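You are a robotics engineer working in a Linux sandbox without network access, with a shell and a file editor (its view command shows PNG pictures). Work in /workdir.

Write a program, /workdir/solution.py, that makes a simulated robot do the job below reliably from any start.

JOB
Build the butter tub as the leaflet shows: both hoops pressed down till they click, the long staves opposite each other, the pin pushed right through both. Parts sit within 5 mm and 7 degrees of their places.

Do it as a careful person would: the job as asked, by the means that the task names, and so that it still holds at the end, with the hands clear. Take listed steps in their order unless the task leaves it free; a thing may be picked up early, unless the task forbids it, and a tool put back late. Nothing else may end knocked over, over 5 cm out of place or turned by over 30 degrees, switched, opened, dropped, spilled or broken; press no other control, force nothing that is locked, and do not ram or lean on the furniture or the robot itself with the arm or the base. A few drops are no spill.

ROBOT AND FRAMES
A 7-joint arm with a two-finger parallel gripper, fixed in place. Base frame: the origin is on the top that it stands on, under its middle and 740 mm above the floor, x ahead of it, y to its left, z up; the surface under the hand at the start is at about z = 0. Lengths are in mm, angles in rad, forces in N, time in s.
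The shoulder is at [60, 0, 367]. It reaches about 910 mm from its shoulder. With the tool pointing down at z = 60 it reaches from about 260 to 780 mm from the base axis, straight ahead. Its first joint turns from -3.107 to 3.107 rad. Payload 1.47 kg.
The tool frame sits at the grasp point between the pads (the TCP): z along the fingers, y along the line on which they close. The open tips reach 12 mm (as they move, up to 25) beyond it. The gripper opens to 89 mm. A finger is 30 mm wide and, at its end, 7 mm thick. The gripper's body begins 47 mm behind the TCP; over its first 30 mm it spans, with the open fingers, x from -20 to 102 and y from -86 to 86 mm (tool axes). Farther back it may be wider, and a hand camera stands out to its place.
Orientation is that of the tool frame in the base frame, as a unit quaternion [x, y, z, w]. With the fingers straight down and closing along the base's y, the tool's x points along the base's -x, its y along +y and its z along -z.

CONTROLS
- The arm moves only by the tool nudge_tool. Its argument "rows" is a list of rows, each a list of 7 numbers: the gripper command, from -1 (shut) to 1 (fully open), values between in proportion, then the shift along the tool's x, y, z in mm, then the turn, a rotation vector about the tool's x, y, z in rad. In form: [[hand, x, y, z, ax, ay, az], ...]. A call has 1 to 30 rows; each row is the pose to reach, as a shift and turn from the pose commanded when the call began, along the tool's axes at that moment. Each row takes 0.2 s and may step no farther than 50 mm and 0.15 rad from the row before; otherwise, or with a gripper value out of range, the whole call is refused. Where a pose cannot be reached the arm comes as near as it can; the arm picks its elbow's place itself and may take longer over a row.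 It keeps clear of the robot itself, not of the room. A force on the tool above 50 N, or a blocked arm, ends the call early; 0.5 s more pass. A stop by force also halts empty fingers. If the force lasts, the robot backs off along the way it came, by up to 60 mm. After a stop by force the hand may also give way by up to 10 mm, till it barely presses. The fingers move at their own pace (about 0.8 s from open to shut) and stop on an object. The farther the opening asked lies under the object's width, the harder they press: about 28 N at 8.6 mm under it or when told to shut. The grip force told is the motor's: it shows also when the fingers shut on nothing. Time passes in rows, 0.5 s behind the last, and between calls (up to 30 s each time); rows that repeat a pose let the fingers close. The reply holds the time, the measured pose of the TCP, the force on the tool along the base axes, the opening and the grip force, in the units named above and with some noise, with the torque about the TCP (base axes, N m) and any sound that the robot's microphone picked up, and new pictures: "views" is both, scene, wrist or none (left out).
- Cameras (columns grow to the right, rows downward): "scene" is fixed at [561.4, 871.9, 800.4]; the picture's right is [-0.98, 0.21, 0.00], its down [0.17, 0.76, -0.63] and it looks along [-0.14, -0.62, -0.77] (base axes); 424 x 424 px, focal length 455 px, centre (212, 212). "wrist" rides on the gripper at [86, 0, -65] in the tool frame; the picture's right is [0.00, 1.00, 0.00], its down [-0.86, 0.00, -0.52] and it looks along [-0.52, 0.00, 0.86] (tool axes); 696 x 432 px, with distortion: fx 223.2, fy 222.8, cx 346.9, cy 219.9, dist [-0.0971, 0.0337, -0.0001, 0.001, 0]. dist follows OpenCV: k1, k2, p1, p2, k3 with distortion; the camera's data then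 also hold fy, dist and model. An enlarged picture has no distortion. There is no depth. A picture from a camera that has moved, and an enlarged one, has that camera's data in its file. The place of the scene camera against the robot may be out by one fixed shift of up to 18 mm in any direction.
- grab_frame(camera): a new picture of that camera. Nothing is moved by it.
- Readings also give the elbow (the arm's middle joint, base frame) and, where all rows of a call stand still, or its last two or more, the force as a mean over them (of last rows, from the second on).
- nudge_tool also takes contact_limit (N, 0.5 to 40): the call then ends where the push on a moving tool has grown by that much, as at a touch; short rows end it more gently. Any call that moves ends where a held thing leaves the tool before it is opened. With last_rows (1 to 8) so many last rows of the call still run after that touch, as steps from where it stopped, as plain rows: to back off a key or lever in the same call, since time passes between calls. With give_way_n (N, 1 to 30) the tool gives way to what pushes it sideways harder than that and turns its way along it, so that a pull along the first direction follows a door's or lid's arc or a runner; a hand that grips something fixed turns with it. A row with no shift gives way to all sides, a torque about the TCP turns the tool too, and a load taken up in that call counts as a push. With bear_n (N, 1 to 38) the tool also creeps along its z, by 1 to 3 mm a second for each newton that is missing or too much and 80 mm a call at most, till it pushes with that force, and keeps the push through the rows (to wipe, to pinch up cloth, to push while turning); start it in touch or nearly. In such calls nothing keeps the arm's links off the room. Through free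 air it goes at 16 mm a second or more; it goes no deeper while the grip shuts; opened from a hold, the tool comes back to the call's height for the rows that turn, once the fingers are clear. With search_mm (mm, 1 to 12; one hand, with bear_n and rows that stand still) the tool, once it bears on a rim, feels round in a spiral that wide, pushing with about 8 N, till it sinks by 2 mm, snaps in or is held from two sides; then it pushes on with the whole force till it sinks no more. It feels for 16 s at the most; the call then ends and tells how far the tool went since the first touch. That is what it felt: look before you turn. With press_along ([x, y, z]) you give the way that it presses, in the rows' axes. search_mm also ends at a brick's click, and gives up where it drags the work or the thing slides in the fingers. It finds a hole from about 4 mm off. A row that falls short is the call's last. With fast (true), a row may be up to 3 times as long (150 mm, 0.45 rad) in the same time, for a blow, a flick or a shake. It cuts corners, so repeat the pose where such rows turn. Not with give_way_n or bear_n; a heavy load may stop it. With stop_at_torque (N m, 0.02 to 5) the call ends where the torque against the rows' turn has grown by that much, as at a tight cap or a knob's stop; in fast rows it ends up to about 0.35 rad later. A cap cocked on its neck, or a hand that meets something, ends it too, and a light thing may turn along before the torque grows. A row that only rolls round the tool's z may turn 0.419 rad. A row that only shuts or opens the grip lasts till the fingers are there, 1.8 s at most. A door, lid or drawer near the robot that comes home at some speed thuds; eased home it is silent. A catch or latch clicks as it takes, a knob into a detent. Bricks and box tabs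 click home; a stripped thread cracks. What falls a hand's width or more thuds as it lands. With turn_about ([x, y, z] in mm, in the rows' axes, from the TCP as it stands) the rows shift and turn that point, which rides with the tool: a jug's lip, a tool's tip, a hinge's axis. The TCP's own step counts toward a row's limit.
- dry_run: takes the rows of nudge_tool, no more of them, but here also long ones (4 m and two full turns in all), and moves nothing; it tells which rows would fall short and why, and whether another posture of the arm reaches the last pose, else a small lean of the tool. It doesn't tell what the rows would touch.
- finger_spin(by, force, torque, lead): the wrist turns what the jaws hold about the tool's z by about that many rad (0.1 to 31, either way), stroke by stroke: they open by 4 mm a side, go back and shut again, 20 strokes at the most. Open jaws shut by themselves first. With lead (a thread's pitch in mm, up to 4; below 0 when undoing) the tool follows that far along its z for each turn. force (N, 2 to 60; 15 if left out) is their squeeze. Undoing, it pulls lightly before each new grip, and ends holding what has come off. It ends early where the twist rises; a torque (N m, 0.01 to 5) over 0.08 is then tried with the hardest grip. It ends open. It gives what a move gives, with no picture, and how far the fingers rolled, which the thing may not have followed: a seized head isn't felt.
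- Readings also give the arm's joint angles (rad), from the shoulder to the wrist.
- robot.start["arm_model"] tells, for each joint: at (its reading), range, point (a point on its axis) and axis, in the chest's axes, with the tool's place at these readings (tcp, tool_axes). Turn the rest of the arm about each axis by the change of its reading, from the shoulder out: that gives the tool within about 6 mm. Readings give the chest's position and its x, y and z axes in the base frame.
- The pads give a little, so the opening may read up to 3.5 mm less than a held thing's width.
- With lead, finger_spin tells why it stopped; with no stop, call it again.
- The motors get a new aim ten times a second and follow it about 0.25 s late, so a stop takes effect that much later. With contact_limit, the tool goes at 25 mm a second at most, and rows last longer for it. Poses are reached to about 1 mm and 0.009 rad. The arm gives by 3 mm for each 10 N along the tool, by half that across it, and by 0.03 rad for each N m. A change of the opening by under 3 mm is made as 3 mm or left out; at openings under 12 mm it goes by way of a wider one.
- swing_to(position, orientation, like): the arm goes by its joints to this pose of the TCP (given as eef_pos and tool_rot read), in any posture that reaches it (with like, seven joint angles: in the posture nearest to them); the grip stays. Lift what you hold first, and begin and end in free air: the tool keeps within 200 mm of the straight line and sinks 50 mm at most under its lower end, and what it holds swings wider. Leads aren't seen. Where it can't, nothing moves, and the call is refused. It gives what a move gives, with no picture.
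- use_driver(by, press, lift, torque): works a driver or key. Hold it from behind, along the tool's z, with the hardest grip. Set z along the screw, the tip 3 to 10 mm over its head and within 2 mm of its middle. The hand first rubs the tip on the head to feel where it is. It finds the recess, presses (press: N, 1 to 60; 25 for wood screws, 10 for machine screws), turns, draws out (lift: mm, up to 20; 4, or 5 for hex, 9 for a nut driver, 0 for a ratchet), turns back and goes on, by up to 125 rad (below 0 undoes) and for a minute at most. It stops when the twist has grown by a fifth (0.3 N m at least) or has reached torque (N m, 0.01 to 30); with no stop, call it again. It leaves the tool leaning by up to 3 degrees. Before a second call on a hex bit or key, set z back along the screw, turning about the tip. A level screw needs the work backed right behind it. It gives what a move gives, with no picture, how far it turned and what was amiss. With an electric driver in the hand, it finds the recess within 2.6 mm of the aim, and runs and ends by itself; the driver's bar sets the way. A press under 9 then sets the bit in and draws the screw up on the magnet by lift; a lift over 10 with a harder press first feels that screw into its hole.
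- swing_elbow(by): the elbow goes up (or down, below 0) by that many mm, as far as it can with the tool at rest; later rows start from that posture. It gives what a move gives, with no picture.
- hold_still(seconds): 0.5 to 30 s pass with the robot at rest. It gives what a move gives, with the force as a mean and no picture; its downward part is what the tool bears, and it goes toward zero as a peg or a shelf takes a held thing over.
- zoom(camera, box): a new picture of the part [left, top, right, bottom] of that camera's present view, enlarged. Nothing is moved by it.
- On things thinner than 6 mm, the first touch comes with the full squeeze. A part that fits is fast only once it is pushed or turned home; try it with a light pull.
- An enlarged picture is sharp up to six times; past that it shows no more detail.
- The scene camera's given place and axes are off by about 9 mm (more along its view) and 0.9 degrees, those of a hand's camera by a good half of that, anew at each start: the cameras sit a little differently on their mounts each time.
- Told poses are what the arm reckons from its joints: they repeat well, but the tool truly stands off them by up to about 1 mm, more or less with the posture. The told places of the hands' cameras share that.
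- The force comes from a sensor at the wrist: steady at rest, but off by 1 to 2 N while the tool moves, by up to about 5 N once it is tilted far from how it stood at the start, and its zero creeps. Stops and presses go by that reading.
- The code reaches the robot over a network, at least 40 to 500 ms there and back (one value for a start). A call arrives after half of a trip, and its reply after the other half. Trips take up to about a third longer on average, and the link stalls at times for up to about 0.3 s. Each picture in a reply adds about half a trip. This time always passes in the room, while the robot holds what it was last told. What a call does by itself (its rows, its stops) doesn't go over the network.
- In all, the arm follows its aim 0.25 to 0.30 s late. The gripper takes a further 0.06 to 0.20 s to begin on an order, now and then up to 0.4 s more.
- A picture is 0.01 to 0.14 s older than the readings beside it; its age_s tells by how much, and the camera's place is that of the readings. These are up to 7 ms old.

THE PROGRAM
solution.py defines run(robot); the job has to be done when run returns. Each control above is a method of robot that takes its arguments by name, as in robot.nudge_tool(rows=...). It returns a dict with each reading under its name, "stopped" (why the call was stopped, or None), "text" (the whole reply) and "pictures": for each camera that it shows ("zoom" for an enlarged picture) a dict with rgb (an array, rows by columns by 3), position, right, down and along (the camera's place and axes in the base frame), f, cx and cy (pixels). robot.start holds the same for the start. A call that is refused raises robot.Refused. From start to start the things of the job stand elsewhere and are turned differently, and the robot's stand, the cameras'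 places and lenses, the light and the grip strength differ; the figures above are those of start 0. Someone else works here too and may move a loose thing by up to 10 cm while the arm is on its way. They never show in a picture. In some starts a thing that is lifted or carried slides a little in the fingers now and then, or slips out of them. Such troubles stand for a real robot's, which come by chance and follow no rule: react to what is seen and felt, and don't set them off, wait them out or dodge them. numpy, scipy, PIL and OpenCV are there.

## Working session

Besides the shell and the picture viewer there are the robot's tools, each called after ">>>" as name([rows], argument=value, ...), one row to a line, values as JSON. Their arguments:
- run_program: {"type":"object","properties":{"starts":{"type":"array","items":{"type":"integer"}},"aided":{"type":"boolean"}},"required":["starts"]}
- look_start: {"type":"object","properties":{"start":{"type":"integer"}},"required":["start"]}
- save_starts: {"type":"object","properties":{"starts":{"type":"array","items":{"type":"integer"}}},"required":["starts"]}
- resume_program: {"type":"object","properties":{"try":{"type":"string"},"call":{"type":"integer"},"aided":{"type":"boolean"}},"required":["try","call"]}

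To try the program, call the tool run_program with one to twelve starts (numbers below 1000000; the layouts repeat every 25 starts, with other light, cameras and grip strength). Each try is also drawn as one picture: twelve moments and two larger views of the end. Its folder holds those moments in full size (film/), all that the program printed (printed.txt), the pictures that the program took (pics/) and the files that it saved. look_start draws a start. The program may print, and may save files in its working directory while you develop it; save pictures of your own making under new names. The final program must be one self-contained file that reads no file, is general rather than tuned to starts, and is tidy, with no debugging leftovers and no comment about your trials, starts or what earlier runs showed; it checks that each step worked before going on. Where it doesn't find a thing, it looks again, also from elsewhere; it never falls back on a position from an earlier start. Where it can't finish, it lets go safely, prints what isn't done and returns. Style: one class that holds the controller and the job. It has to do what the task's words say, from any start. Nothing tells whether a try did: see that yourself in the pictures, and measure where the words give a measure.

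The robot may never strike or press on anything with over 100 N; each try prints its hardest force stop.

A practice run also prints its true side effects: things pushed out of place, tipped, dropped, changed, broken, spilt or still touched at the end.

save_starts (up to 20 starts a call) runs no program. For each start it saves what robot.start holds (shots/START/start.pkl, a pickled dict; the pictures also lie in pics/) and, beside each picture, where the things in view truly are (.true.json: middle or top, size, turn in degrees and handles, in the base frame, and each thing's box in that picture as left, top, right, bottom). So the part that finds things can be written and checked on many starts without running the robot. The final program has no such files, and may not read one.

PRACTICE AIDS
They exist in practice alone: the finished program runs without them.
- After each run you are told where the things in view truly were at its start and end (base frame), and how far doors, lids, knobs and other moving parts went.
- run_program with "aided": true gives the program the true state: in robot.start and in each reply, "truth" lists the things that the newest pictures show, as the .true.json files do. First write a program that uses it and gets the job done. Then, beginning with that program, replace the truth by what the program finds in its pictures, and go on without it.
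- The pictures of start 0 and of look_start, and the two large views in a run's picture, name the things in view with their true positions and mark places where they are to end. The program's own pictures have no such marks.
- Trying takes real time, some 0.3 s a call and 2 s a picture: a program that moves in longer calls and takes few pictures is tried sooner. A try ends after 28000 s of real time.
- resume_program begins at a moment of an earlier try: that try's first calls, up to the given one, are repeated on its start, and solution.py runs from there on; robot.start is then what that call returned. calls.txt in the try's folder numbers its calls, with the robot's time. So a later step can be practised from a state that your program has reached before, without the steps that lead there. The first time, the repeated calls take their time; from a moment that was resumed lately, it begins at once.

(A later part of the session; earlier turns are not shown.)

```bash
cd /workdir/dev/src; cat a_head.py b_shapes.py c_vision.py
```

```text
"""Builds the butter tub: wide hoop, staves, narrow hoop, lid and pin, in the leaflet's order.

Lengths are in mm and angles in rad. A pose is a 4 x 4 matrix in the base frame. The tub's own
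frame has its origin on the table under the bottom, x to the right (along the pin) and y to the back.
"""
from copy import copy

import cv2
import numpy as np
from scipy.optimize import least_squares
from scipy.spatial import cKDTree
from scipy.spatial.transform import Rotation
from numpy.linalg import inv, norm

UP = np.array([0.0, 0.0, 1.0])
SHOULDER = np.array([60.0, 0.0, 367.0])
DOWN = np.diag([1.0, -1.0, -1.0, 1.0])
QUARTER = np.pi / 2
DICE = np.random.default_rng(0)


class Setback(Exception):
    """A step did not come out as it should."""


# ---------------------------------------------------------------- poses

def shift(x=0.0, y=0.0, z=0.0):
    pose = np.eye(4)
    pose[:3, 3] = x, y, z
    return pose


def turn(x=0.0, y=0.0, z=0.0):
    pose = np.eye(4)
    pose[:3, :3] = Rotation.from_rotvec([x, y, z]).as_matrix()
    return pose


def rotation_vector(pose):
    return Rotation.from_matrix(pose[:3, :3]).as_rotvec()


def place(pose):
    return pose[:3, 3]


def apply(pose, points):
    return points @ pose[:3, :3].T + place(pose)


def raised(pose, by):
    return shift(z=by) @ pose


def moved_to(pose, point):
    return shift(*(point - place(pose))) @ pose


def at_height(pose, z):
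    return raised(pose, z - pose[2, 3])


def wrap(angle):
    return (angle + np.pi) % (2 * np.pi) - np.pi


def way(angle):
    return np.array([np.cos(angle), np.sin(angle), 0.0])


def heading(pose):
    return np.arctan2(pose[1, 0], pose[0, 0])


def level(pose):
    return shift(*place(pose)) @ turn(z=heading(pose))


def bearing(pose):
    return np.arctan2(pose[1, 3] - SHOULDER[1], pose[0, 3] - SHOULDER[0])


def radius(pose):
    return norm((place(pose) - SHOULDER)[:2])


def gap(a, b):
    return norm((place(a) - place(b))[:2])


def polar(angle, r, z, roll=0.0):
    """The tool pointing down, r out from the shoulder's axis, its x turned by roll from outward."""
    return shift(*SHOULDER[:2], z) @ turn(z=angle) @ shift(r) @ turn(z=roll) @ DOWN


def least_radius(off):
    """How far out the tool must stay, turned this far from outward, for its camera to clear the shoulder."""
    return np.sqrt(180 ** 2 - (100 * np.sin(off)) ** 2) - 100 * np.cos(off)


def within_reach(pose):
    """The tool pose, leant outward as far as a distant place asks."""
    sideways = np.cross(way(bearing(pose)), UP)
    for lean in np.arange(0, 0.6, 0.02):
        leant = moved_to(turn(*sideways * lean) @ pose, place(pose))
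        if norm(place(pose) - 247 * leant[:3, 2] - 76 * np.cross(sideways, leant[:3, 2]) - SHOULDER) < 638:
            break
    return leant


def plate_gap(points):
    """How far points keep off the robot's plate, which overhangs the table."""
    return np.max([points[:, 0] - 131, abs(points[:, 1]) - 137, points[:, 2] - 100], axis=0)


# ---------------------------------------------------------------- the parts' shapes
# An edge sample is a row of point, direction and, for a round rod's outline, its signed radius.
# A solid is a function that tells which points lie inside it.

def arc(r, z, half=np.pi, middle=0.0, step=6.0):
    count = max(3, int(2 * half * r / step))
    a = middle + half * np.linspace(-1, 1, 2 * count + 1)[1::2]
    zero = np.zeros(count)
    return np.c_[r * np.cos(a), r * np.sin(a), zero + z, -np.sin(a), np.cos(a), zero, zero]


def stroke(a, b, step=6.0, rod=0.0):
    a, b = np.array(a, float), np.array(b, float)
    count = max(2, int(norm(b - a) / step))
    t = np.linspace(0, 1, 2 * count + 1)[1::2, None]
    return np.c_[a + t * (b - a), np.tile((b - a) / norm(b - a), (count, 1)), np.zeros(count) + rod]


def rectangle(x, y, z, step=6.0):
    corners = [(x, y, z), (-x, y, z), (-x, -y, z), (x, -y, z)]
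    return np.vstack([stroke(corners[k - 1], corners[k], step) for k in range(4)])


def carried(pose, edges):
    return np.c_[apply(pose, edges[:, :3]), edges[:, 3:6] @ pose[:3, :3].T, edges[:, 6]]


def ring(r0, r1, z0, z1, half=np.pi, pose=np.eye(4)):
    def inside(points):
        x, y, z = np.moveaxis(apply(inv(pose), points), -1, 0)
        r = np.hypot(x, y)
        return (r > r0 + 0.4) & (r < r1 - 0.4) & (z > z0) & (z < z1 - 0.4) & (x >= r * np.cos(half - 0.007))
    return inside


def block(x, y, z0, z1, pose=np.eye(4)):
    def inside(points):
        u, v, z = np.moveaxis(apply(inv(pose), points), -1, 0)
        return (abs(u) < x - 0.4) & (abs(v) < y - 0.4) & (z > z0) & (z < z1 - 0.4)
    return inside


class Part:
    """A thing's shape, its pose once it is known, and how to hold it."""

    def __init__(self, name, edges, solids, turns=True, members=(), **traits):
        self.name, self.edges, self.solids, self.turns, self.members = name, np.vstack(edges), solids, turns, members
        self.low, self.high = self.edges[:, :3].min(0) - 2, self.edges[:, :3].max(0) + 2
        self.pose, self.rests = None, [np.eye(4)]
        vars(self).update(traits)

    def contains(self, points):
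        inside = ((points > self.low) & (points < self.high)).all(-1)
        if inside.any():
            inside[inside] = np.any([solid(points[inside]) for solid in self.solids], axis=0)
        return inside

    def looks(self, rest):
        """Of the resting thing: the level edges that show from most places above, points in it and points around it."""
        rays = np.array([UP + 0.4 * way(a) for a in np.arange(5) * 2 * np.pi / 5]) @ rest[:3, :3]
        path = self.edges[:, None, None, :3] + rays[:, None] * np.arange(1.5, 140, 2.5)[:, None]
        shown = (self.contains(path).any(2).sum(1) < 2) | (self.edges[:, 6] != 0)
        inside = DICE.uniform(self.low, self.high, (8000, 3))
        inside = inside[self.contains(inside)]
        standing = apply(rest, inside)
        around = DICE.uniform(standing.min(0) - 26, standing.max(0) + 26, (2000, 3)) * (1, 1, 0) + standing[:, 2].mean() * UP
        off = cKDTree(standing[:, :2]).query(around[:, :2])[0]
        outline = self.edges[shown & (abs(self.edges[:, 3:6] @ rest[2, :3]) < 0.3)]
        return DICE.permutation(outline), inside, apply(inv(rest), around[(off > 16) & (off < 26)])


def assembly(*parts):
    """Parts taken as one thing, in the frame of the first."""
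    places = [inv(parts[0].pose) @ part.pose for part in parts]
    edges = [carried(at, part.edges) for part, at in zip(parts, places)]
    solids = [lambda points, part=part, at=at: part.contains(apply(inv(at), points)) for part, at in zip(parts, places)]
    return Part(parts[0].name, edges, solids, members=parts, pose=parts[0].pose)


def make_fingers(opening):
    """In the tool's frame, and a little too large. The tips reach farther as the fingers close."""
    tip = 25.5 - 12.5 * (max(opening, 0) / 89) ** 2.5
    solids = [block(90, 90, -90, -46, shift(-66))]
    for side in (1, -1):
        solids += [block(16.5, width / 2 + 1, -46, tip - back, shift(y=side * (opening + width) / 2))
                   for width, back in ((9, 0), (18, 20), (40, 46))]
    return Part("fingers", [rectangle(110, 110, z, 100) for z in (-90, tip)], solids)


def make_plate():
    return Part("plate", [rectangle(131, 137, z, 100) for z in (65, 100)], [block(131, 137, 65, 100)], pose=np.eye(4))


def make_frame():
    edges = [rectangle(96.9, 96.9, 8.2), rectangle(77, 77, 8.2), rectangle(96.9, 96.9, 0)]
    return Part("frame", edges, [block(97, 10, 0, 8, turn(z=k * QUARTER) @ shift(y=87)) for k in range(4)])


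def make_bottom():
    steps = [(76, 11.9), (66.7, 15.4), (54.4, 27.5), (52.7, 29.9)]
    edges = [arc(r, z) for r, z in [(76, 0), (54.4, 15.4), *steps]]
    return Part("tub bottom", edges, [ring(-1, r, 0, z) for r, z in steps], turns=False)


def make_hoop(name, inner, outer, height, **traits):
    edges = [arc(inner, 0), arc(outer, 0), arc(inner + 0.4, height - 0.4), arc(outer, height - 0.4)]
    return Part(name, edges, [ring(inner, outer, 0, height - 0.4)], turns=False, height=height, width=6.1, play=3, **traits)


STAVE_RADIUS = 60.45
STAVE_HALF_ANGLE = np.radians(22)
HOLE_HEIGHT = 116.5
PIN_ON_TABLE = shift(z=6.3) @ turn(y=-0.028)
PIN_ON_REST = shift(3, 0, 22.2)
SLOTS = [shift(105 - 70 * (k % 4), 45 if k < 4 else -45) @ turn(z=-QUARTER) for k in range(8)]


def make_stave(length):
    """Origin at the foot, midway between the pads that hold it; x points out of the tub."""
    profile = [(56, 0), (67.3, 0), (67.3, 77.5), (63.8, 77.5), (63.8, length - 3), (61.8, length), (57, length),
               (56, length - 3)]
    edges = [arc(r, z, STAVE_HALF_ANGLE, step=3) for r, z in profile[:-1]]
    for side in (way(STAVE_HALF_ANGLE), way(-STAVE_HALF_ANGLE)):
        corners = [r * side + z * UP for r, z in profile]
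        edges += [stroke(a, b, 4 if norm(a - b) > 15 else 1.2) for a, b in zip(corners, np.roll(corners, 1, 0))]
    if length > HOLE_HEIGHT:
        edges += [carried(shift(r, 0, HOLE_HEIGHT) @ turn(y=QUARTER), arc(5, 0, step=2)) for r in (55.8, 63.6)]
    axis = shift(-STAVE_RADIUS)
    solids = [ring(*size, STAVE_HALF_ANGLE, axis)
              for size in ((56, 67.3, 0, 77.5), (56, 63.8, 0, length - 3), (57, 61.8, 0, length))]
    name = "long stave" if length > HOLE_HEIGHT else "short stave"
    return Part(name, [carried(axis, e) for e in edges], solids, height=length, width=13.0, play=5)


def make_stand():
    slots = [carried(slot, rectangle(9.5, 27.5, 22)) for slot in SLOTS]
    return Part("stave stand", [rectangle(140, 65, 22), rectangle(140, 65, 0), *slots], [block(140, 65, 0, 22)], height=146)


def make_lid():
    """The notches lie along x, the cleats along y."""
    notch, edges, solids = 0.474, [], [ring(-1, 54.7, 0, 13.8)]
    for half_turn in (np.eye(4), turn(z=np.pi)):
        outline = [carried(shift(y=26.5), rectangle(6.8, 18.4, z, 4)) for z in (13.8, 31.5)]
        for z in (4.7, 13.8):
            outline += [arc(54.7, z, notch, step=4), arc(66, z, QUARTER - notch, QUARTER, 4)]
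            outline += [stroke(54.7 * way(a) + z * UP, 66 * way(a) + z * UP, 2.5) for a in (notch, -notch)]
        edges += [carried(half_turn, e) for e in outline]
        solids += [ring(0, 66, 4.7, 13.8, QUARTER - notch, half_turn @ turn(z=QUARTER)),
                   block(6.8, 18.4, 13, 31.5, half_turn @ shift(y=26.5))]
    return Part("tub lid", edges, solids, height=34, width=13.9, play=3)


def make_rest():
    edges, solids = [rectangle(59.7, 16, z, 4) for z in (0, 6)], [block(60, 16, 0, 6)]
    for x in (50, -50):
        pegs = [shift(x, y) for y in (11, -11)]
        edges += [carried(peg, rectangle(4.8, 4.8, 24, 2)) for peg in pegs]
        solids += [block(5, 16, 0, 18.5, shift(x)), *(block(5, 5, 0, 24, peg) for peg in pegs)]
    return Part("pin rest", edges, solids)


def make_pin():
    """Origin in the middle, x toward the head."""
    along = turn(y=QUARTER)
    rims = (6.7, 94.4, 2), (8.5, 92.4, 2), (8.5, 63.8, 2), (1.6, -93.9, 0.7)
    edges = [carried(along, arc(r, x, step=step)) for r, x, step in rims]
    for side in (1, -1):
        edges += [stroke((-84, 0, 0), (63.8, 0, 0), 4, 3.75 * side), stroke((63.8, 0, 0), (92.4, 0, 0), 3, 8.5 * side),
                  stroke((-93.9, 0, 0), (-84, 0, 0), 2, side * np.linspace(1.9, 3.5, 4))]
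    solids = [ring(-1, 3.75, -84, 65, pose=along), ring(-1, 8.4, 64.2, 92.6, pose=along),
              ring(-1, 6.7, 64.2, 94.4, pose=along)]
    return Part("locking pin", edges, solids, height=9, width=7.1, play=1, rests=[PIN_ON_TABLE, PIN_ON_REST])



# ---------------------------------------------------------------- pictures

BINS = 12


class View:
    """An enlarged picture from the hand's camera, with the edges of the wood and copper in it."""

    def __init__(self, picture, tool, mount):
        self.hand = np.eye(4)
        self.hand[:3] = np.c_[picture["right"], picture["down"], picture["along"], place(tool)]
        self.pose = self.hand @ mount
        self.obstacles = []
        self.f, self.centre = picture["f"], np.array([picture["cx"], picture["cy"]]) - 0.5
        image = cv2.GaussianBlur(picture["rgb"].astype(np.float32), (0, 0), 1.1)
        self.size = np.array(image.shape[1::-1])
        self.warmth = (image[..., 0] - image[..., 2]) / (image[..., 0] + image[..., 2] + 30)
        light = cv2.GaussianBlur(image.mean(2), (0, 0), 4)[..., None] + 25
        du, dv = (cv2.Sobel(image, cv2.CV_32F, k, 1 - k) / (8 * light) for k in (1, 0))
        doubled = ((du + 1j * dv) ** 2).mean(2)
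        slope = 1e4 * np.sqrt(doubled)
        faint = max(70, 2.5 * np.median(abs(slope)))
        found = cv2.Canny(np.int16(slope.real), np.int16(slope.imag), faint, 1.8 * faint, L2gradient=True) > 0
        found &= cv2.dilate(self.warmth, np.ones((5, 5))) > 0.09
        angles = np.arctan2(*(cv2.GaussianBlur(part, (0, 0), 1) for part in (doubled.imag, doubled.real))) / 2
        self.pixels, self.angles = np.argwhere(found)[:, ::-1].astype(float), angles[found]
        self.by_table = cv2.erode(self.warmth, np.ones((7, 7)))[found] < 0.02
        self.tree = cKDTree(self.key(self.pixels, self.angles))
        alike = [found & (np.cos(2 * (angles - np.pi * k / BINS)) > 0.85) for k in range(BINS)]
        self.distance = np.array([cv2.distanceTransform(np.uint8(~mask), cv2.DIST_L2, 3) for mask in alike])

    @staticmethod
    def key(pixels, angles):
        return np.c_[pixels, 5 * np.cos(2 * angles), 5 * np.sin(2 * angles)]

    def relate(self, edges, poses):
        """The edge samples in the camera's frame, and the normals of the planes in which it sees them."""
        seen = inv(self.pose) @ poses
        spin = seen[..., :3, :3].swapaxes(-1, -2)
        points = edges[:, :3] @ spin + seen[..., None, :3, 3]
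        normals = np.cross(points, edges[:, 3:6] @ spin)
        if edges[:, 6].any():
            points += edges[:, 6:] * normals / norm(normals, axis=-1, keepdims=True)
        return points, normals

    def project(self, edges, poses):
        """Pixel, angle of the normal and mm per pixel of each edge sample, for one pose or a stack of them."""
        points, normals = self.relate(edges, poses)
        scale = np.maximum(points[..., 2], 1) / self.f
        return points[..., :2] / scale[..., None] + self.centre, np.arctan2(normals[..., 1], normals[..., 0]), scale

    def shows(self, pixels):
        return ((pixels > 2) & (pixels < self.size - 3)).all(-1)

    def on_plane(self, pixels, z):
        rays = np.c_[(pixels - self.centre) / self.f, np.ones(len(pixels))] @ self.pose[:3, :3].T
        return place(self.pose) + rays * ((z - self.pose[2, 3]) / np.minimum(rays[:, 2], -0.01))[:, None]

    def in_sight(self, thing, pose):
        """The thing's edge samples that nothing hides, itself included."""
        points, normals = self.relate(thing.edges, pose)
        far = norm(points, axis=1)
        clear = self.shows(self.project(thing.edges, pose)[0]) & (norm(normals, axis=1) > 0.12 * far)
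        steps = np.r_[1, 1.8, 2.5:200:2.5]
        path = apply(self.pose, points[clear, None] * np.maximum(1 - steps / far[clear, None], 0.1)[..., None])
        others = [(other, at) for other, at in self.obstacles if other is not thing and other not in thing.members]
        clear[clear] = ~np.any([other.contains(apply(inv(at), path)).any(1) for other, at in [(thing, pose), *others]], 0)
        return thing.edges[clear]

    def agreement(self, edges, poses, tolerance):
        """For each sample, from 0 to 1: how near it lies to an edge of the picture that runs its way."""
        pixels, angles, scale = self.project(edges, poses)
        u, v = np.moveaxis(np.clip(pixels + 0.5, 0, self.size - 1).astype(int), -1, 0)
        distance = self.distance[np.rint(angles * BINS / np.pi).astype(int) % BINS, v, u]
        return self.shows(pixels) * np.exp(-0.5 * (np.minimum(distance, 200) / np.hypot(tolerance / scale, 1)) ** 2)

    def gaps(self, edges, poses, reach):
        """In pixels, for each pose: how far the samples lie off the picture's edges that are near them in the first."""
        pixels, angles, _ = self.project(edges, poses)
        distance, nearest = self.tree.query(self.key(pixels[0], angles[0]), distance_upper_bound=reach)
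        near = np.isfinite(distance)
        return ((pixels[:, near] - self.pixels[nearest[near]]) * np.c_[np.cos(angles[0]), np.sin(angles[0])][near]).sum(-1)

    def woodenness(self, points, poses):
        """For each point, from 0 to 1: how much the picture shows wood or copper there rather than the table."""
        seen = inv(self.pose) @ poses
        points = points @ seen[..., :3, :3].swapaxes(-1, -2) + seen[..., None, :3, 3]
        pixels = points[..., :2] * self.f / np.maximum(points[..., 2:], 1) + self.centre
        u, v = np.moveaxis(np.clip(pixels + 0.5, 0, self.size - 1).astype(int), -1, 0)
        return np.where(self.shows(pixels), np.clip(self.warmth[v, u] / 0.12, 0, 1), 0.5)

    def guesses(self, edges, rest, near, reach):
        """Poses like the resting one that each lay some edge sample on an outline of the picture near the place."""
        offs = norm((self.on_plane(self.pixels, 10) - near)[:, :2], axis=1)
        picks = np.flatnonzero(self.by_table & (offs < reach + 70))
        picks = np.repeat(picks, min(60, 90000 // (len(picks) + 1)))
        samples = carried(rest, edges[DICE.integers(len(edges), size=len(picks))])
        runs = np.c_[-np.sin(self.angles[picks]), np.cos(self.angles[picks])]
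        here, ahead = (self.on_plane(self.pixels[picks] + k * runs, samples[:, 2]) for k in (0, 1))
        steps = np.zeros((len(picks), 6))
        steps[:, 5] = np.arctan2(*(ahead - here).T[1::-1]) - np.arctan2(samples[:, 4], samples[:, 3])
        steps[:, 5] += np.pi * DICE.integers(2, size=len(picks))
        steps[:, :3] = here - Rotation.from_rotvec(steps[:, 3:]).apply(samples[:, :3])
        poses = stepped(steps) @ rest
        return poses[norm(poses[:, :2, 3] - near[:2], axis=1) < reach]


def stepped(steps):
    """Poses for shifts and rotation vectors that come in rows of six."""
    poses = np.zeros((*steps.shape[:-1], 4, 4))
    poses[..., :3, :3] = Rotation.from_rotvec(steps[..., 3:].reshape(-1, 3)).as_matrix().reshape(*steps.shape[:-1], 3, 3)
    poses[..., :3, 3], poses[..., 3, 3] = steps[..., :3], 1
    return poses


def climb(sights, poses, spread, pivot, tolerance):
    """Lets each pose wander, by ever smaller steps, to where it agrees best; gives them with the best first."""
    for share in 0.62 ** np.arange(6):
        steps = DICE.normal(size=(len(poses), 40, 6)) * spread * share
        steps[:, 0] = 0
        trials = poses[:, None] @ pivot @ stepped(steps) @ inv(pivot)
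        scores = sum(view.agreement(edges, trials, tolerance * share).sum(-1) for view, edges in sights)
        poses = trials[np.arange(len(poses)), scores.argmax(1)]
    return poses[np.argsort(-scores.max(1))]


def refine(views, thing, pose, spread, pivot=np.eye(4)):
    """Draws the thing's edges onto those of the pictures. The spread tells how far it may shift along and turn
    about the axes of the pivot. Gives the pose and the share of its visible edges that the pictures bear out."""
    sights = [(view, view.in_sight(thing, pose)) for view in views]
    start, amounts, probes = pose @ pivot, np.zeros(6), 1e-3 * np.eye(7, 6, -1)
    for reach in (5, 5, 4, 4, 3, 3, 3, 3):
        poses = start @ stepped((amounts + probes) * spread) @ inv(pivot)
        gaps = np.hstack([view.gaps(edges, poses, reach) for view, edges in sights])
        slopes = (gaps[1:] - gaps[0]) / 1e-3
        weighted = 0.4 * slopes / (1 + (3 * gaps[0] / reach) ** 2)
        amounts -= np.linalg.solve(weighted @ slopes.T + np.eye(6), weighted @ gaps[0] + amounts)
    pose = start @ stepped(amounts * spread) @ inv(pivot)
    shares = np.concatenate([view.agreement(edges, pose, 0.5) for view, edges in sights])
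    return pose, shares.sum() / (len(shares) + 0.05 * len(thing.edges))


def refine_distinct(views, thing, poses, spread, pivot, count):
    """Refines the first few poses that differ from one another."""
    distinct = []
    for pose in poses:
        if all(norm(apply(pose - other, thing.edges[::25, :3]), axis=1).max() > 2 for other in distinct):
            distinct.append(pose)
    return [refine(views, thing, pose, spread, pivot) for pose in distinct[:count]]


def best(fits):
    return max(fits, key=lambda fit: fit[1], default=(None, 0))


def locate(views, thing, spread, pivot=np.eye(4)):
    """Finds a thing near where it is thought to be; gives what refine gives."""
    spread = np.array(spread, float)
    sights = [(view, DICE.permutation(view.in_sight(thing, thing.pose))[:150]) for view in views]
    seeds = thing.pose @ pivot @ stepped(DICE.normal(size=(24, 6)) * spread * 0.7) @ inv(pivot)
    poses = climb(sights, seeds, spread / 2, pivot, spread[:3].max() / 3)
    return best(refine_distinct(views, thing, [thing.pose, *poses], spread, pivot, 4))


def search(view, thing, near, reach):
    """Finds a thing by shape and colour within reach of a place, standing as in one of its resting poses."""
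    spread, fits = np.array([4, 4, 0, 0, 0, 0.05 * thing.turns]), []
    for rest in thing.rests:
        edges, inside, around = thing.looks(rest)

        def colour(poses, count):
            wood, more_wood = (view.woodenness(points[:count], poses).mean(-1) for points in (inside, around))
            return wood * (1 - more_wood)
        poses = view.guesses(edges, rest, near, reach)
        for count, keep in ((10, 6000), (60, 100)):
            merit = colour(poses, count) * view.agreement(edges[:count], poses, 3).sum(1)
            poses = poses[np.argsort(-merit)[:keep]]
        if len(poses):
            pivot = inv(rest) @ level(rest)
            poses = climb([(view, edges[:90])], poses, spread, pivot, 3)
            poses = poses[np.argsort(-colour(poses, 99) * view.agreement(edges, poses, 1).sum(1))]
            fits += [(pose, share * colour(pose, 300)) for pose, share in refine_distinct([view], thing, poses, spread, pivot, 5)]
    return best(fits)


def calibrate(views, thing):
    """From views of one thing on the table: how the camera sits off its told place, and the thing's pose."""
    marks, sightings = thing.edges[::10], []
    for view in views:
        pose, _ = locate([view], thing, (10, 10, 6, 0.01, 0.01, 0.03))
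        pose, share = refine([view], thing, pose, (8, 8, 8, 0.05, 0.05, 0.05))
        if share > 0.5:
            sightings.append((view, view.project(marks, pose)[0]))
    if len(sightings) < 4:
        raise Setback("the frame was not seen well enough to check the camera")

    def unpacked(values):
        return stepped(values[:6]), thing.pose @ shift(*values[6:8]) @ turn(z=values[8])

    def misfit(values):
        correction, pose = unpacked(values)
        return np.ravel([view.project(marks, view.pose @ inv(view.pose @ correction) @ pose)[0] - pixels
                         for view, pixels in sightings])
    return unpacked(least_squares(misfit, np.zeros(9), x_scale="jac", loss="soft_l1").x)
```

```bash
cd /workdir/dev/src; cat d_motion.py e_eyes.py
```

```text
class TubBuilder:
    def __init__(self, robot):
        self.robot = robot
        self.hand = 1.0
        self.sounds = []
        self.holding = None
        self.held = None
        self.tub = None
        self.read(robot.start)
        self.back = bearing(self.tool)
        self.frame, self.bottom, self.stand = make_frame(), make_bottom(), make_stand()
        self.wide = make_hoop("wide hoop", 68.5, 72.2, 28, wall=69.6, seat=13.4)
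        self.narrow = make_hoop("narrow hoop", 65.0, 68.4, 19, wall=66.2, seat=95.0)
        self.staves = [make_stave(138 if k in (0, 3) else 100) for k in range(8)]
        self.lid, self.pin, self.rest = make_lid(), make_pin(), make_rest()
        self.parts = [self.frame, self.bottom, self.stand, self.wide, self.narrow, self.lid, self.pin, *self.staves, self.rest]
        self.stock, self.built, self.overviews = list(self.staves), [], []
        self.start_camera(robot.start["pictures"]["wrist"])

    # ------------------------------------------------------------ moving

    def read(self, reply):
        self.reply = reply
        self.tool = shift(*reply["eef_pos"])
        self.tool[:3, :3] = Rotation.from_quat(reply["tool_rot"]).as_matrix()
        self.joints = np.array(reply["joint angles"])
        self.opening = reply["opening"]
        self.sounds += [line for line in reply["text"].splitlines() if line.startswith("heard")]
        if self.holding:
            self.holding.pose = self.tool @ self.held

    def send(self, poses, **options):
        """Goes through the poses; tells whether nothing stopped the arm."""
        for first in range(0, len(poses), 24):
            steps = [inv(self.tool) @ pose for pose in poses[first:first + 24]]
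            rows = [[self.hand, *map(float, place(step)), *map(float, rotation_vector(step))] for step in steps]
            self.read(self.robot.nudge_tool(rows=rows, **options))
            if self.holding and (self.opening < self.holding.width - 4.5 or "left the tool" in self.reply["text"]):
                lost, self.holding = self.holding, None
                raise Setback(f"the {lost.name} slipped out")
            if self.reply["stopped"]:
                return False
        return True

    def line(self, goal, step=36.0, **options):
        change = inv(self.tool) @ goal
        travel, spin = place(change), rotation_vector(change)
        count = int(max(1, np.ceil(norm(travel) / step), np.ceil(norm(spin) / 0.12)))
        shares = np.arange(1, count + 1) / count
        return self.send([self.tool @ shift(*travel * s) @ turn(*spin * s) for s in shares], **options)

    def move(self, goal, step=36.0):
        for step in (step, 8):
            self.line(within_reach(goal), step)
            if norm(place(self.tool) - place(goal)) < 6:
                return
            if self.reply["stopped"] and "out of reach" not in self.reply["text"]:
                break
        raise Setback("the arm did not get where it should")

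    def settle(self, goal, point=(0, 0, 0)):
        """Moves until the given point of the tool's frame is closely in place."""
        point = np.array(point, float)
        for _ in range(4):
            self.move(goal)
            if norm(apply(self.tool, point) - apply(goal, point)) < 0.6:
                break

    def touch(self, goal, force=4.0, step=5.0):
        """Goes gently toward the goal; tells whether it met something."""
        return not self.line(goal, step, contact_limit=force)

    def grip(self, width):
        self.hand = float(np.clip(width / 44.4 - 1, -1, 1))
        self.read(self.robot.nudge_tool(rows=[[self.hand, 0, 0, 0, 0, 0, 0]] * 2))

    def across(self, goal):
        """Goes round the robot's base to the goal, rolling the way that the last joint allows."""
        start = self.tool
        a0, a1 = (wrap(bearing(pose) - self.back) for pose in (start, goal))
        roll = self.joints[6] + a1 - a0
        spin = roll - wrap(roll - heading(goal) + heading(start))
        lean = rotation_vector(inv(start) @ turn(z=-spin) @ goal)
        t = np.linspace(0, 1, 400)
        r = 1 / ((1 - t) / radius(start) + t / radius(goal))
        least = least_radius(bearing(start) - heading(start) + t * (a1 - a0 - spin))
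        least = least if self.wrist() else np.maximum(least, 285)
        r = np.maximum(r, least - max(0, least[0] - r[0], least[-1] - r[-1]))
        a = self.back + a0 + t * (a1 - a0)
        path = np.c_[SHOULDER[0] + r * np.cos(a), r * np.sin(a), (1 - t) * start[2, 3] + t * goal[2, 3]]
        rows = np.maximum(norm(np.diff(path, axis=0), axis=1) / 38, max(abs(spin) + norm(lean), 0.01) / 0.12 / len(t))
        run = np.r_[0, np.cumsum(rows)]
        stops = np.searchsorted(run, np.linspace(0, run[-1], int(np.ceil(run[-1])) + 1)[1:] - 1e-9)
        poses = [moved_to(turn(z=t[k] * spin) @ start @ turn(*lean * t[k]), path[k]) for k in stops]
        if not self.send([within_reach(pose) for pose in poses]) and "out of reach" not in self.reply["text"]:
            raise Setback("the arm met something on its way")
        if norm(place(self.tool) - place(goal)) > 6:
            self.move(goal, 8)

    def ceiling(self, pose):
        """How high the tool may go there: the arm has its limits, and branches hang over the table's left end."""
        own = np.interp(radius(pose), *(([500, 545], [340, 240]) if self.wrist() else ([215, 280], [150, 340])))
        return own if self.tub is None else min(own, np.interp((inv(self.tub) @ pose)[0, 3], [-480, -410], [170, 340]))

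    def travel(self, goal, height=260.0):
        """Rises to the height, crosses over and comes down at the goal."""
        if gap(self.tool, goal) < 40:
            height = max(goal[2, 3], self.tool[2, 3])
        if min(height, self.ceiling(self.tool)) > self.tool[2, 3] + 3:
            self.move(at_height(self.tool, min(height, self.ceiling(self.tool))))
        self.across(at_height(goal, max(min(height, self.ceiling(goal)), goal[2, 3])))
        if self.tool[2, 3] > goal[2, 3] + 2:
            self.move(goal)

    def wrist(self):
        """0 with the wrist as usual; 1 or -1 with it flipped, which suits work near the base, and the
        elbow out to the right or to the left."""
        return int(np.sign(self.joints[4])) if abs(self.joints[4]) > QUARTER else 0

    @staticmethod
    def strain(pose, wrist):
        """How near a pose comes to the arm's limits and to the robot's own body."""
        r, z, off = radius(pose), pose[2, 3], bearing(pose) - heading(pose)
        if wrist:
            first_joint = bearing(pose) - wrist * np.interp(r, [200, 480], [2.1, 1.1])
            reach = max(0, np.interp(z, [30, 100], [215, 140]) - r, 3 * (r - 520)) + 100 * max(0, abs(first_joint) - 2.7)
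            reach += 4 + 0.5 * abs(first_joint) + (wrist > 0) * 3 * max(0, 220 - r)
        else:
            elbow_near_pole = -1.5 < bearing(pose) < 0
            reach = max(0, 2 * ((290 if z < 100 or elbow_near_pole else 250) - r), r - 705)
        roll = max(0, abs(wrap(off + (np.pi + 0.75) * wrist)) - (2.2 if wrist else 2.4))
        hand = apply(pose, np.array([[100.0, 0, -46], [-50, 0, -60], [0, 45, -30], [0, -45, -30]]))
        return (reach + 40 * roll + 600 * max(0, roll - 0.5) + 2 * max(0, least_radius(off) - r)
                + 3 * max(0, 30 - plate_gap(hand).min()))

    def easiest(self, options):
        """Of (cost, tool poses, plan) options, the one that is easiest on the arm: (effort, wrist, plan)."""
        now = self.wrist()
        return min(((cost + sum(self.strain(pose, wrist) for pose in poses) + 12 * abs(wrist - now), wrist, plan)
                    for cost, poses, plan in options for wrist in (0, 1, -1)), key=lambda choice: choice[0])

    def choose(self, options):
        """Gives the easiest plan and, the hand being empty, sets the wrist for it."""
        effort, wrist, plan = self.easiest(options)
        self.note('choose', effort, wrist)
        if wrist * self.wrist() < 0:
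            self.set_wrist(0)
        if wrist != self.wrist() or not wrist and abs(self.joints[4]) > 0.8:
            self.set_wrist(wrist)
        return plan

    def set_wrist(self, wrist):
        """Swings the arm into the posture, high over the table's back with the tool leant outward."""
        angle = float(wrap(self.back))
        upright = polar(angle, 500, 420, -QUARTER)
        pose = upright @ turn(x=0.7)
        self.travel(pose, 270)
        like = [angle, -0.33, 0, 2.45, 0, 0.3, 1.57]
        if wrist:
            like = [angle - 1.5 * wrist, 0.22, 1.75 * wrist, 1.88, 2.6 * wrist, -0.63, 0.5 * wrist - 1.57]
        orientation = Rotation.from_matrix(pose[:3, :3]).as_quat().tolist()
        self.read(self.robot.swing_to(position=place(pose).tolist(), orientation=orientation, like=like))
        self.move(polar(angle, 380, 340, -QUARTER))

    def load(self):
        self.read(self.robot.hold_still(seconds=0.5))
        return np.r_[self.reply["wrist_force"], self.reply["moment"]]

    def press(self, roll_axis=np.zeros(3)):
        """Presses down ever harder, giving way sideways and about the axis; tells whether it clicked."""
        self.sounds.clear()
        idle, load, start = self.load(), np.zeros(6), self.tool
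        slant = UP + 0.3 * way(bearing(self.tool))
        sunk = 0.0
        while not any("snap" in sound for sound in self.sounds) and load[2] < 37 and sunk < 26:
            sink = 1.5 if load[2] < 3 else 1.8
            sunk += sink
            drift = 0.3 * load[:3] * (1, 1, 0) - sink * (slant if load[2] > 1.5 else UP)
            roll = 0.03 * roll_axis * (load[3:] @ roll_axis - 0.006 * load[2])
            if not self.line(moved_to(turn(*roll) @ self.tool, place(self.tool) + drift)):
                break
            load = self.load() - idle
            self.note('press', self.tool[2, 3], load.round(2))
        self.line(shift(*(slant * max(load[2], 0) / 2.6 + 3 * UP)) @ self.tool, step=5)
        self.move(raised(start, 45))
        return any("snap" in sound for sound in self.sounds)


    # ------------------------------------------------------------ seeing

    def start_camera(self, picture):
        self.lens = picture
        told = np.eye(4)
        told[:3] = np.c_[picture["right"], picture["down"], picture["along"], picture["position"]]
        self.camera = inv(self.tool) @ told
        self.mount = inv(moved_to(told, place(self.tool))) @ told

    def look(self, thing=None, margin=15.0):
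        """A picture from the hand: all that it sees, or the thing with a margin round it."""
        size = np.array(self.lens["rgb"].shape[1::-1])
        box = np.r_[0, 0, size]
        if thing:
            points = apply(inv(self.tool @ self.camera) @ thing.pose, thing.edges[:, :3])
            depth = np.maximum(points[:, 2:], 20)
            square = np.minimum(((points[:, :2] / depth) ** 2).sum(1, keepdims=True), 3)
            bent = points[:, :2] * (1 + self.lens["dist"][0] * square + self.lens["dist"][1] * square ** 2)
            low, high = ((bent + m) * self.lens["f"] / depth + (self.lens["cx"], self.lens["cy"]) for m in (-margin, margin))
            box = np.r_[np.clip(low.min(0), 0, size - 60), np.clip(high.max(0), 60, size)]
        reply = self.robot.zoom(camera="wrist", box=box.astype(float).tolist())
        view = View(reply["pictures"]["zoom"], self.tool, self.mount)
        view.obstacles = [(make_fingers(self.opening), self.tool)]
        view.obstacles += [(part, part.pose) for part in (make_plate(), *self.parts) if part.pose is not None]
        self.note('look', view, reply, thing)
        return view

    def survey(self):
        """Finds the frame with the tub's bottom, checks the camera on it, and takes left and right from the stand."""
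        self.frame.pose = self.bottom.pose = np.eye(4)
        base = assembly(self.frame, self.bottom)
        self.frame.pose = self.bottom.pose = None
        self.move(at_height(self.tool, 320))
        for swing in (0, -0.9, 0.9, -1.7, 1.7):
            self.across(polar(self.back + swing, 350, 320))
            base.pose, merit = search(self.look(), base, place(self.tool), 450)
            self.note('frame merit', merit)
            if merit > 0.2:
                break
        else:
            raise Setback("the tub's bottom is nowhere to be seen")
        self.back, r = bearing(base.pose), max(radius(base.pose), 300)
        self.set_wrist(0)
        views = []
        for swing, z, roll in ((-0.7, 320, 0), (-0.2, 250, -1.9), (0, 190, -0.8), (0, 190, 0.8), (0.2, 250, 1.9), (0.7, 320, 0)):
            self.travel(polar(self.back + swing, r + 80 * abs(swing), z, roll), z)
            views.append(self.look(base, 20))
            if z > 300:
                self.overviews.append(self.look())
        correction, pose = calibrate(views, base)
        self.note('mount', place(correction), rotation_vector(correction) * 1000)
        self.mount, self.camera = self.mount @ correction, self.camera @ correction
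        for view in views + self.overviews:
            view.pose = view.pose @ correction
        self.frame.pose = pose
        self.bottom.pose, _ = refine(views, self.bottom, pose, (1, 1, 0, 0, 0, 0))
        self.tub = self.bottom.pose
        self.find(self.stand)
        self.tub = min((self.tub @ turn(z=k * QUARTER) for k in range(4)), key=lambda tub: (inv(tub) @ self.stand.pose)[0, 3])
        self.back = heading(self.tub) + QUARTER

    def stocked_stand(self, pose):
        """The stand at this pose, taken as one thing with the staves that are still in it."""
        self.stand.pose = pose
        for stave in self.stock:
            stave.pose = pose @ SLOTS[self.staves.index(stave)] @ shift(1, 0, 8)
        return assembly(self.stand, *self.stock)

    def look_over(self, spot, height):
        """Takes the empty hand to where it sees the spot well."""
        poses = [polar(bearing(spot), r, height, roll) for r in range(260, 660, 20) for roll in (-QUARTER, QUARTER)]
        pose = self.choose([(0.15 * gap(pose, spot) + abs(wrap(heading(pose) - heading(self.tool))), [pose], pose)
                            for pose in poses])
        self.travel(at_height(pose, min(height, self.ceiling(pose))))

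    def find(self, thing):
        """Looks for a thing where it was last seen, then all over the table."""
        shape = thing
        last = thing.pose
        if last is not None and thing is not self.stand and self.still_there(thing):
            return
        if thing is self.stand:
            shape = self.stocked_stand(np.eye(4))
            for part in shape.members:
                part.pose = None
        if last is None:
            last, merit = best(search(view, shape, place(view.pose), 450) for view in self.overviews)
            self.note('guess', thing.name, merit)
            last = last if merit > 0.2 else None
        spots = [self.tub @ shift(x, y) for x in (-480, -240, 200, 400) for y in (-100, 80)]
        spots.sort(key=lambda spot: -min(gap(spot, view.pose) for view in self.overviews) if last is None else gap(spot, last))
        if last is not None:
            spots.insert(0, last)
        height = 270 if thing is self.stand else 200
        for spot in spots:
            self.look_over(spot, height)
            self.overviews = [*self.overviews[-5:], self.look()]
            pose, merit = search(self.overviews[-1], shape, place(spot), 280)
            self.note('search', thing.name, merit)
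            if merit > 0.17:
                if self.confirm(thing, shape, pose):
                    return
        thing.pose = None
        raise Setback(f"the {thing.name} is nowhere to be seen")

    def still_there(self, thing):
        if gap(self.tool, thing.pose) > 90:
            self.look_over(thing.pose, 200 + thing.pose[2, 3] / 2)
        pose, share = locate([self.look(thing)], thing, (3, 3, 0, 0, 0, 0.03 * thing.turns), inv(thing.pose) @ level(thing.pose))
        self.note('still', thing, pose, share)
        if share > 0.55:
            thing.pose = pose
        return share > 0.55

    def look_around(self, thing, margin, height):
        """Three pictures of the thing. The hand rolls between them, which takes its camera to different sides."""
        options = []
        for r in range(240, 680, 20):
            for roll in np.arange(12) * np.pi / 6:
                poses = [polar(bearing(thing.pose), r, height, roll + more) for more in (-1, 0, 1)]
                poses.sort(key=lambda pose: abs(wrap(heading(pose) - heading(self.tool))))
                options.append((0.6 * gap(poses[0], thing.pose) + abs(wrap(heading(poses[0]) - heading(self.tool))), poses, poses))
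        views = []
        for pose in self.choose(options):
            self.travel(at_height(pose, min(height, self.ceiling(pose))))
            views.append(self.look(thing, margin))
        return views

    def confirm(self, thing, shape, pose):
        """Takes a closer look at a likely place, weighing the thing against what it could be mistaken for."""
        shape.pose = pose
        views = self.look_around(shape, 25, 270 if thing is self.stand else 200)
        eye, rivals = place(views[0].pose), [pose @ turn(z=np.pi)] * (thing is self.stand)
        for rest in thing.rests:
            point = eye + (place(pose) - eye) * (rest[2, 3] - eye[2]) / (pose[2, 3] - eye[2])
            rivals.append(moved_to(level(pose) @ rest, point))
        fits = []
        for shape.pose in rivals:
            fits.append(locate(views, shape, (4, 4, 0, 0, 0, 0.03 * shape.turns), inv(shape.pose) @ level(shape.pose)))
        shape.pose, share = best(fits)
        self.note('confirm', thing.name, [round(float(f[1]), 2) for f in fits])
        if thing is self.wide or thing is self.narrow:
            other = copy(self.narrow if thing is self.wide else self.wide)
            other.pose, other.members = thing.pose, [thing]
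            if locate(views, other, (4, 4, 0, 0, 0, 0))[1] > share:
                return False
        if thing is self.stand:
            self.stocked_stand(shape.pose)
        return share > 0.5

    def track(self, thing):
        """Looks again at a thing that the hand is nearing."""
        view, spread = self.look(thing), 5
        if thing in self.stock:
            pose, share = locate([view], self.stocked_stand(self.stand.pose), (4, 4, 0, 0, 0, 0.02))
            self.stocked_stand(pose if share > 0.45 else self.stand.pose)
            view.obstacles = [(part, at if part.pose is None else part.pose) for part, at in view.obstacles]
            spread = 1.5
            self.note('stand share', share)
        pose, share = locate([view], thing, (spread, spread, 0, 0, 0, 0.04 * thing.turns), inv(thing.pose) @ level(thing.pose))
        self.note('track', thing, pose, share)
        if share < 0.5:
            raise Setback(f"the {thing.name} is no longer where it was")
        thing.pose = pose

    def check_hold(self):
        """Sees how the held thing lies between the pads; tells whether it has slid."""
        thing, pivot = self.holding, inv(self.held)
        view = self.look(thing, 25)
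        steady = refine([view], thing, thing.pose, (0.5, 0.5, 0.5, 0.005, 0.008, 0.005), pivot)
        shifted = locate([view], thing, (thing.play, 0.5, 8, 0.01, 0.1, 0.01), pivot)
        slid = shifted[1] > steady[1] + (0.12 if thing is self.pin else 0.06)
        pose, share = shifted if slid else steady
        self.note('hold', thing, pose, share, steady[1], shifted[1])
        if share < 0.4:
            raise Setback(f"the {thing.name} does not lie in the hand as it should")
        if slid or thing is not self.pin:
            thing.pose, self.held = pose, inv(self.tool) @ pose
        self.slid |= slid
        return slid

    def sight_tub(self):
        """How far the tub is off its known place as the arm now stands: the arm's errors vary with its posture."""
        tub = assembly(self.bottom, self.frame, *self.built)
        pose, share = refine([self.look(tub, 5)], tub, tub.pose, (1, 1, 0, 0, 0, 0))
        self.note('tub', (inv(self.tub) @ pose)[:2, 3], share)
        return pose @ inv(tub.pose) if share > 0.4 else np.eye(4)

    def inspect(self, thing, spread=(2, 2, 1, 0.01, 0.01, 0.02)):
        """Checks that a thing just let go is where it was put."""
        pose, share = locate([self.look(thing)], thing, spread)
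        self.note('inspect', thing, pose, share)
        if share < 0.45 or norm(place(pose) - place(thing.pose)) > 6:
            raise Setback(f"the {thing.name} did not stay where it was put")
        thing.pose = pose

    def free_spot(self):
        """Bare table for the pin to lie on, clear of what is tall and within easy reach."""
        patch = np.array([(x, y, 0.0) for x in range(-110, 121, 10) for y in range(-40, 41, 10)])
        spots = np.array([self.tub @ shift(x, y) for x in range(-460, 461, 20) for y in range(-180, 161, 20)])
        cover = np.min([view.woodenness(patch, spots) for view in self.overviews[-3:]], axis=0).mean(1)
        tall = cKDTree(np.vstack([apply(part.pose, part.edges[:, :3])[:, :2] for part in (self.stand, self.frame)]))

        def cost(k):
            ends = [spots[k] @ shift(x) for x in (-30, 80, 170)]
            points = np.array([place(end) for end in ends])
            x, y = (inv(self.tub) @ spots[k])[:2, 3]
            reach = sum(max(0, 320 - radius(end), radius(end) - 500) for end in ends[:2])
            crowding = max(0, 95 - tall.query(points[:, :2])[0].min()) + max(0, 60 - plate_gap(points).min())
            by_leaflet = max(0, min(y - 60, 330 - x))
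            return 3000 * cover[k] + reach + 3 * (crowding + by_leaflet) + 0.03 * np.hypot(x - 250, y)
        k = min(range(len(spots)), key=cost)
        self.note('spot', (inv(self.tub) @ spots[k])[:2, 3], cost(k), cover[k], radius(spots[k]))
        return spots[k]
```

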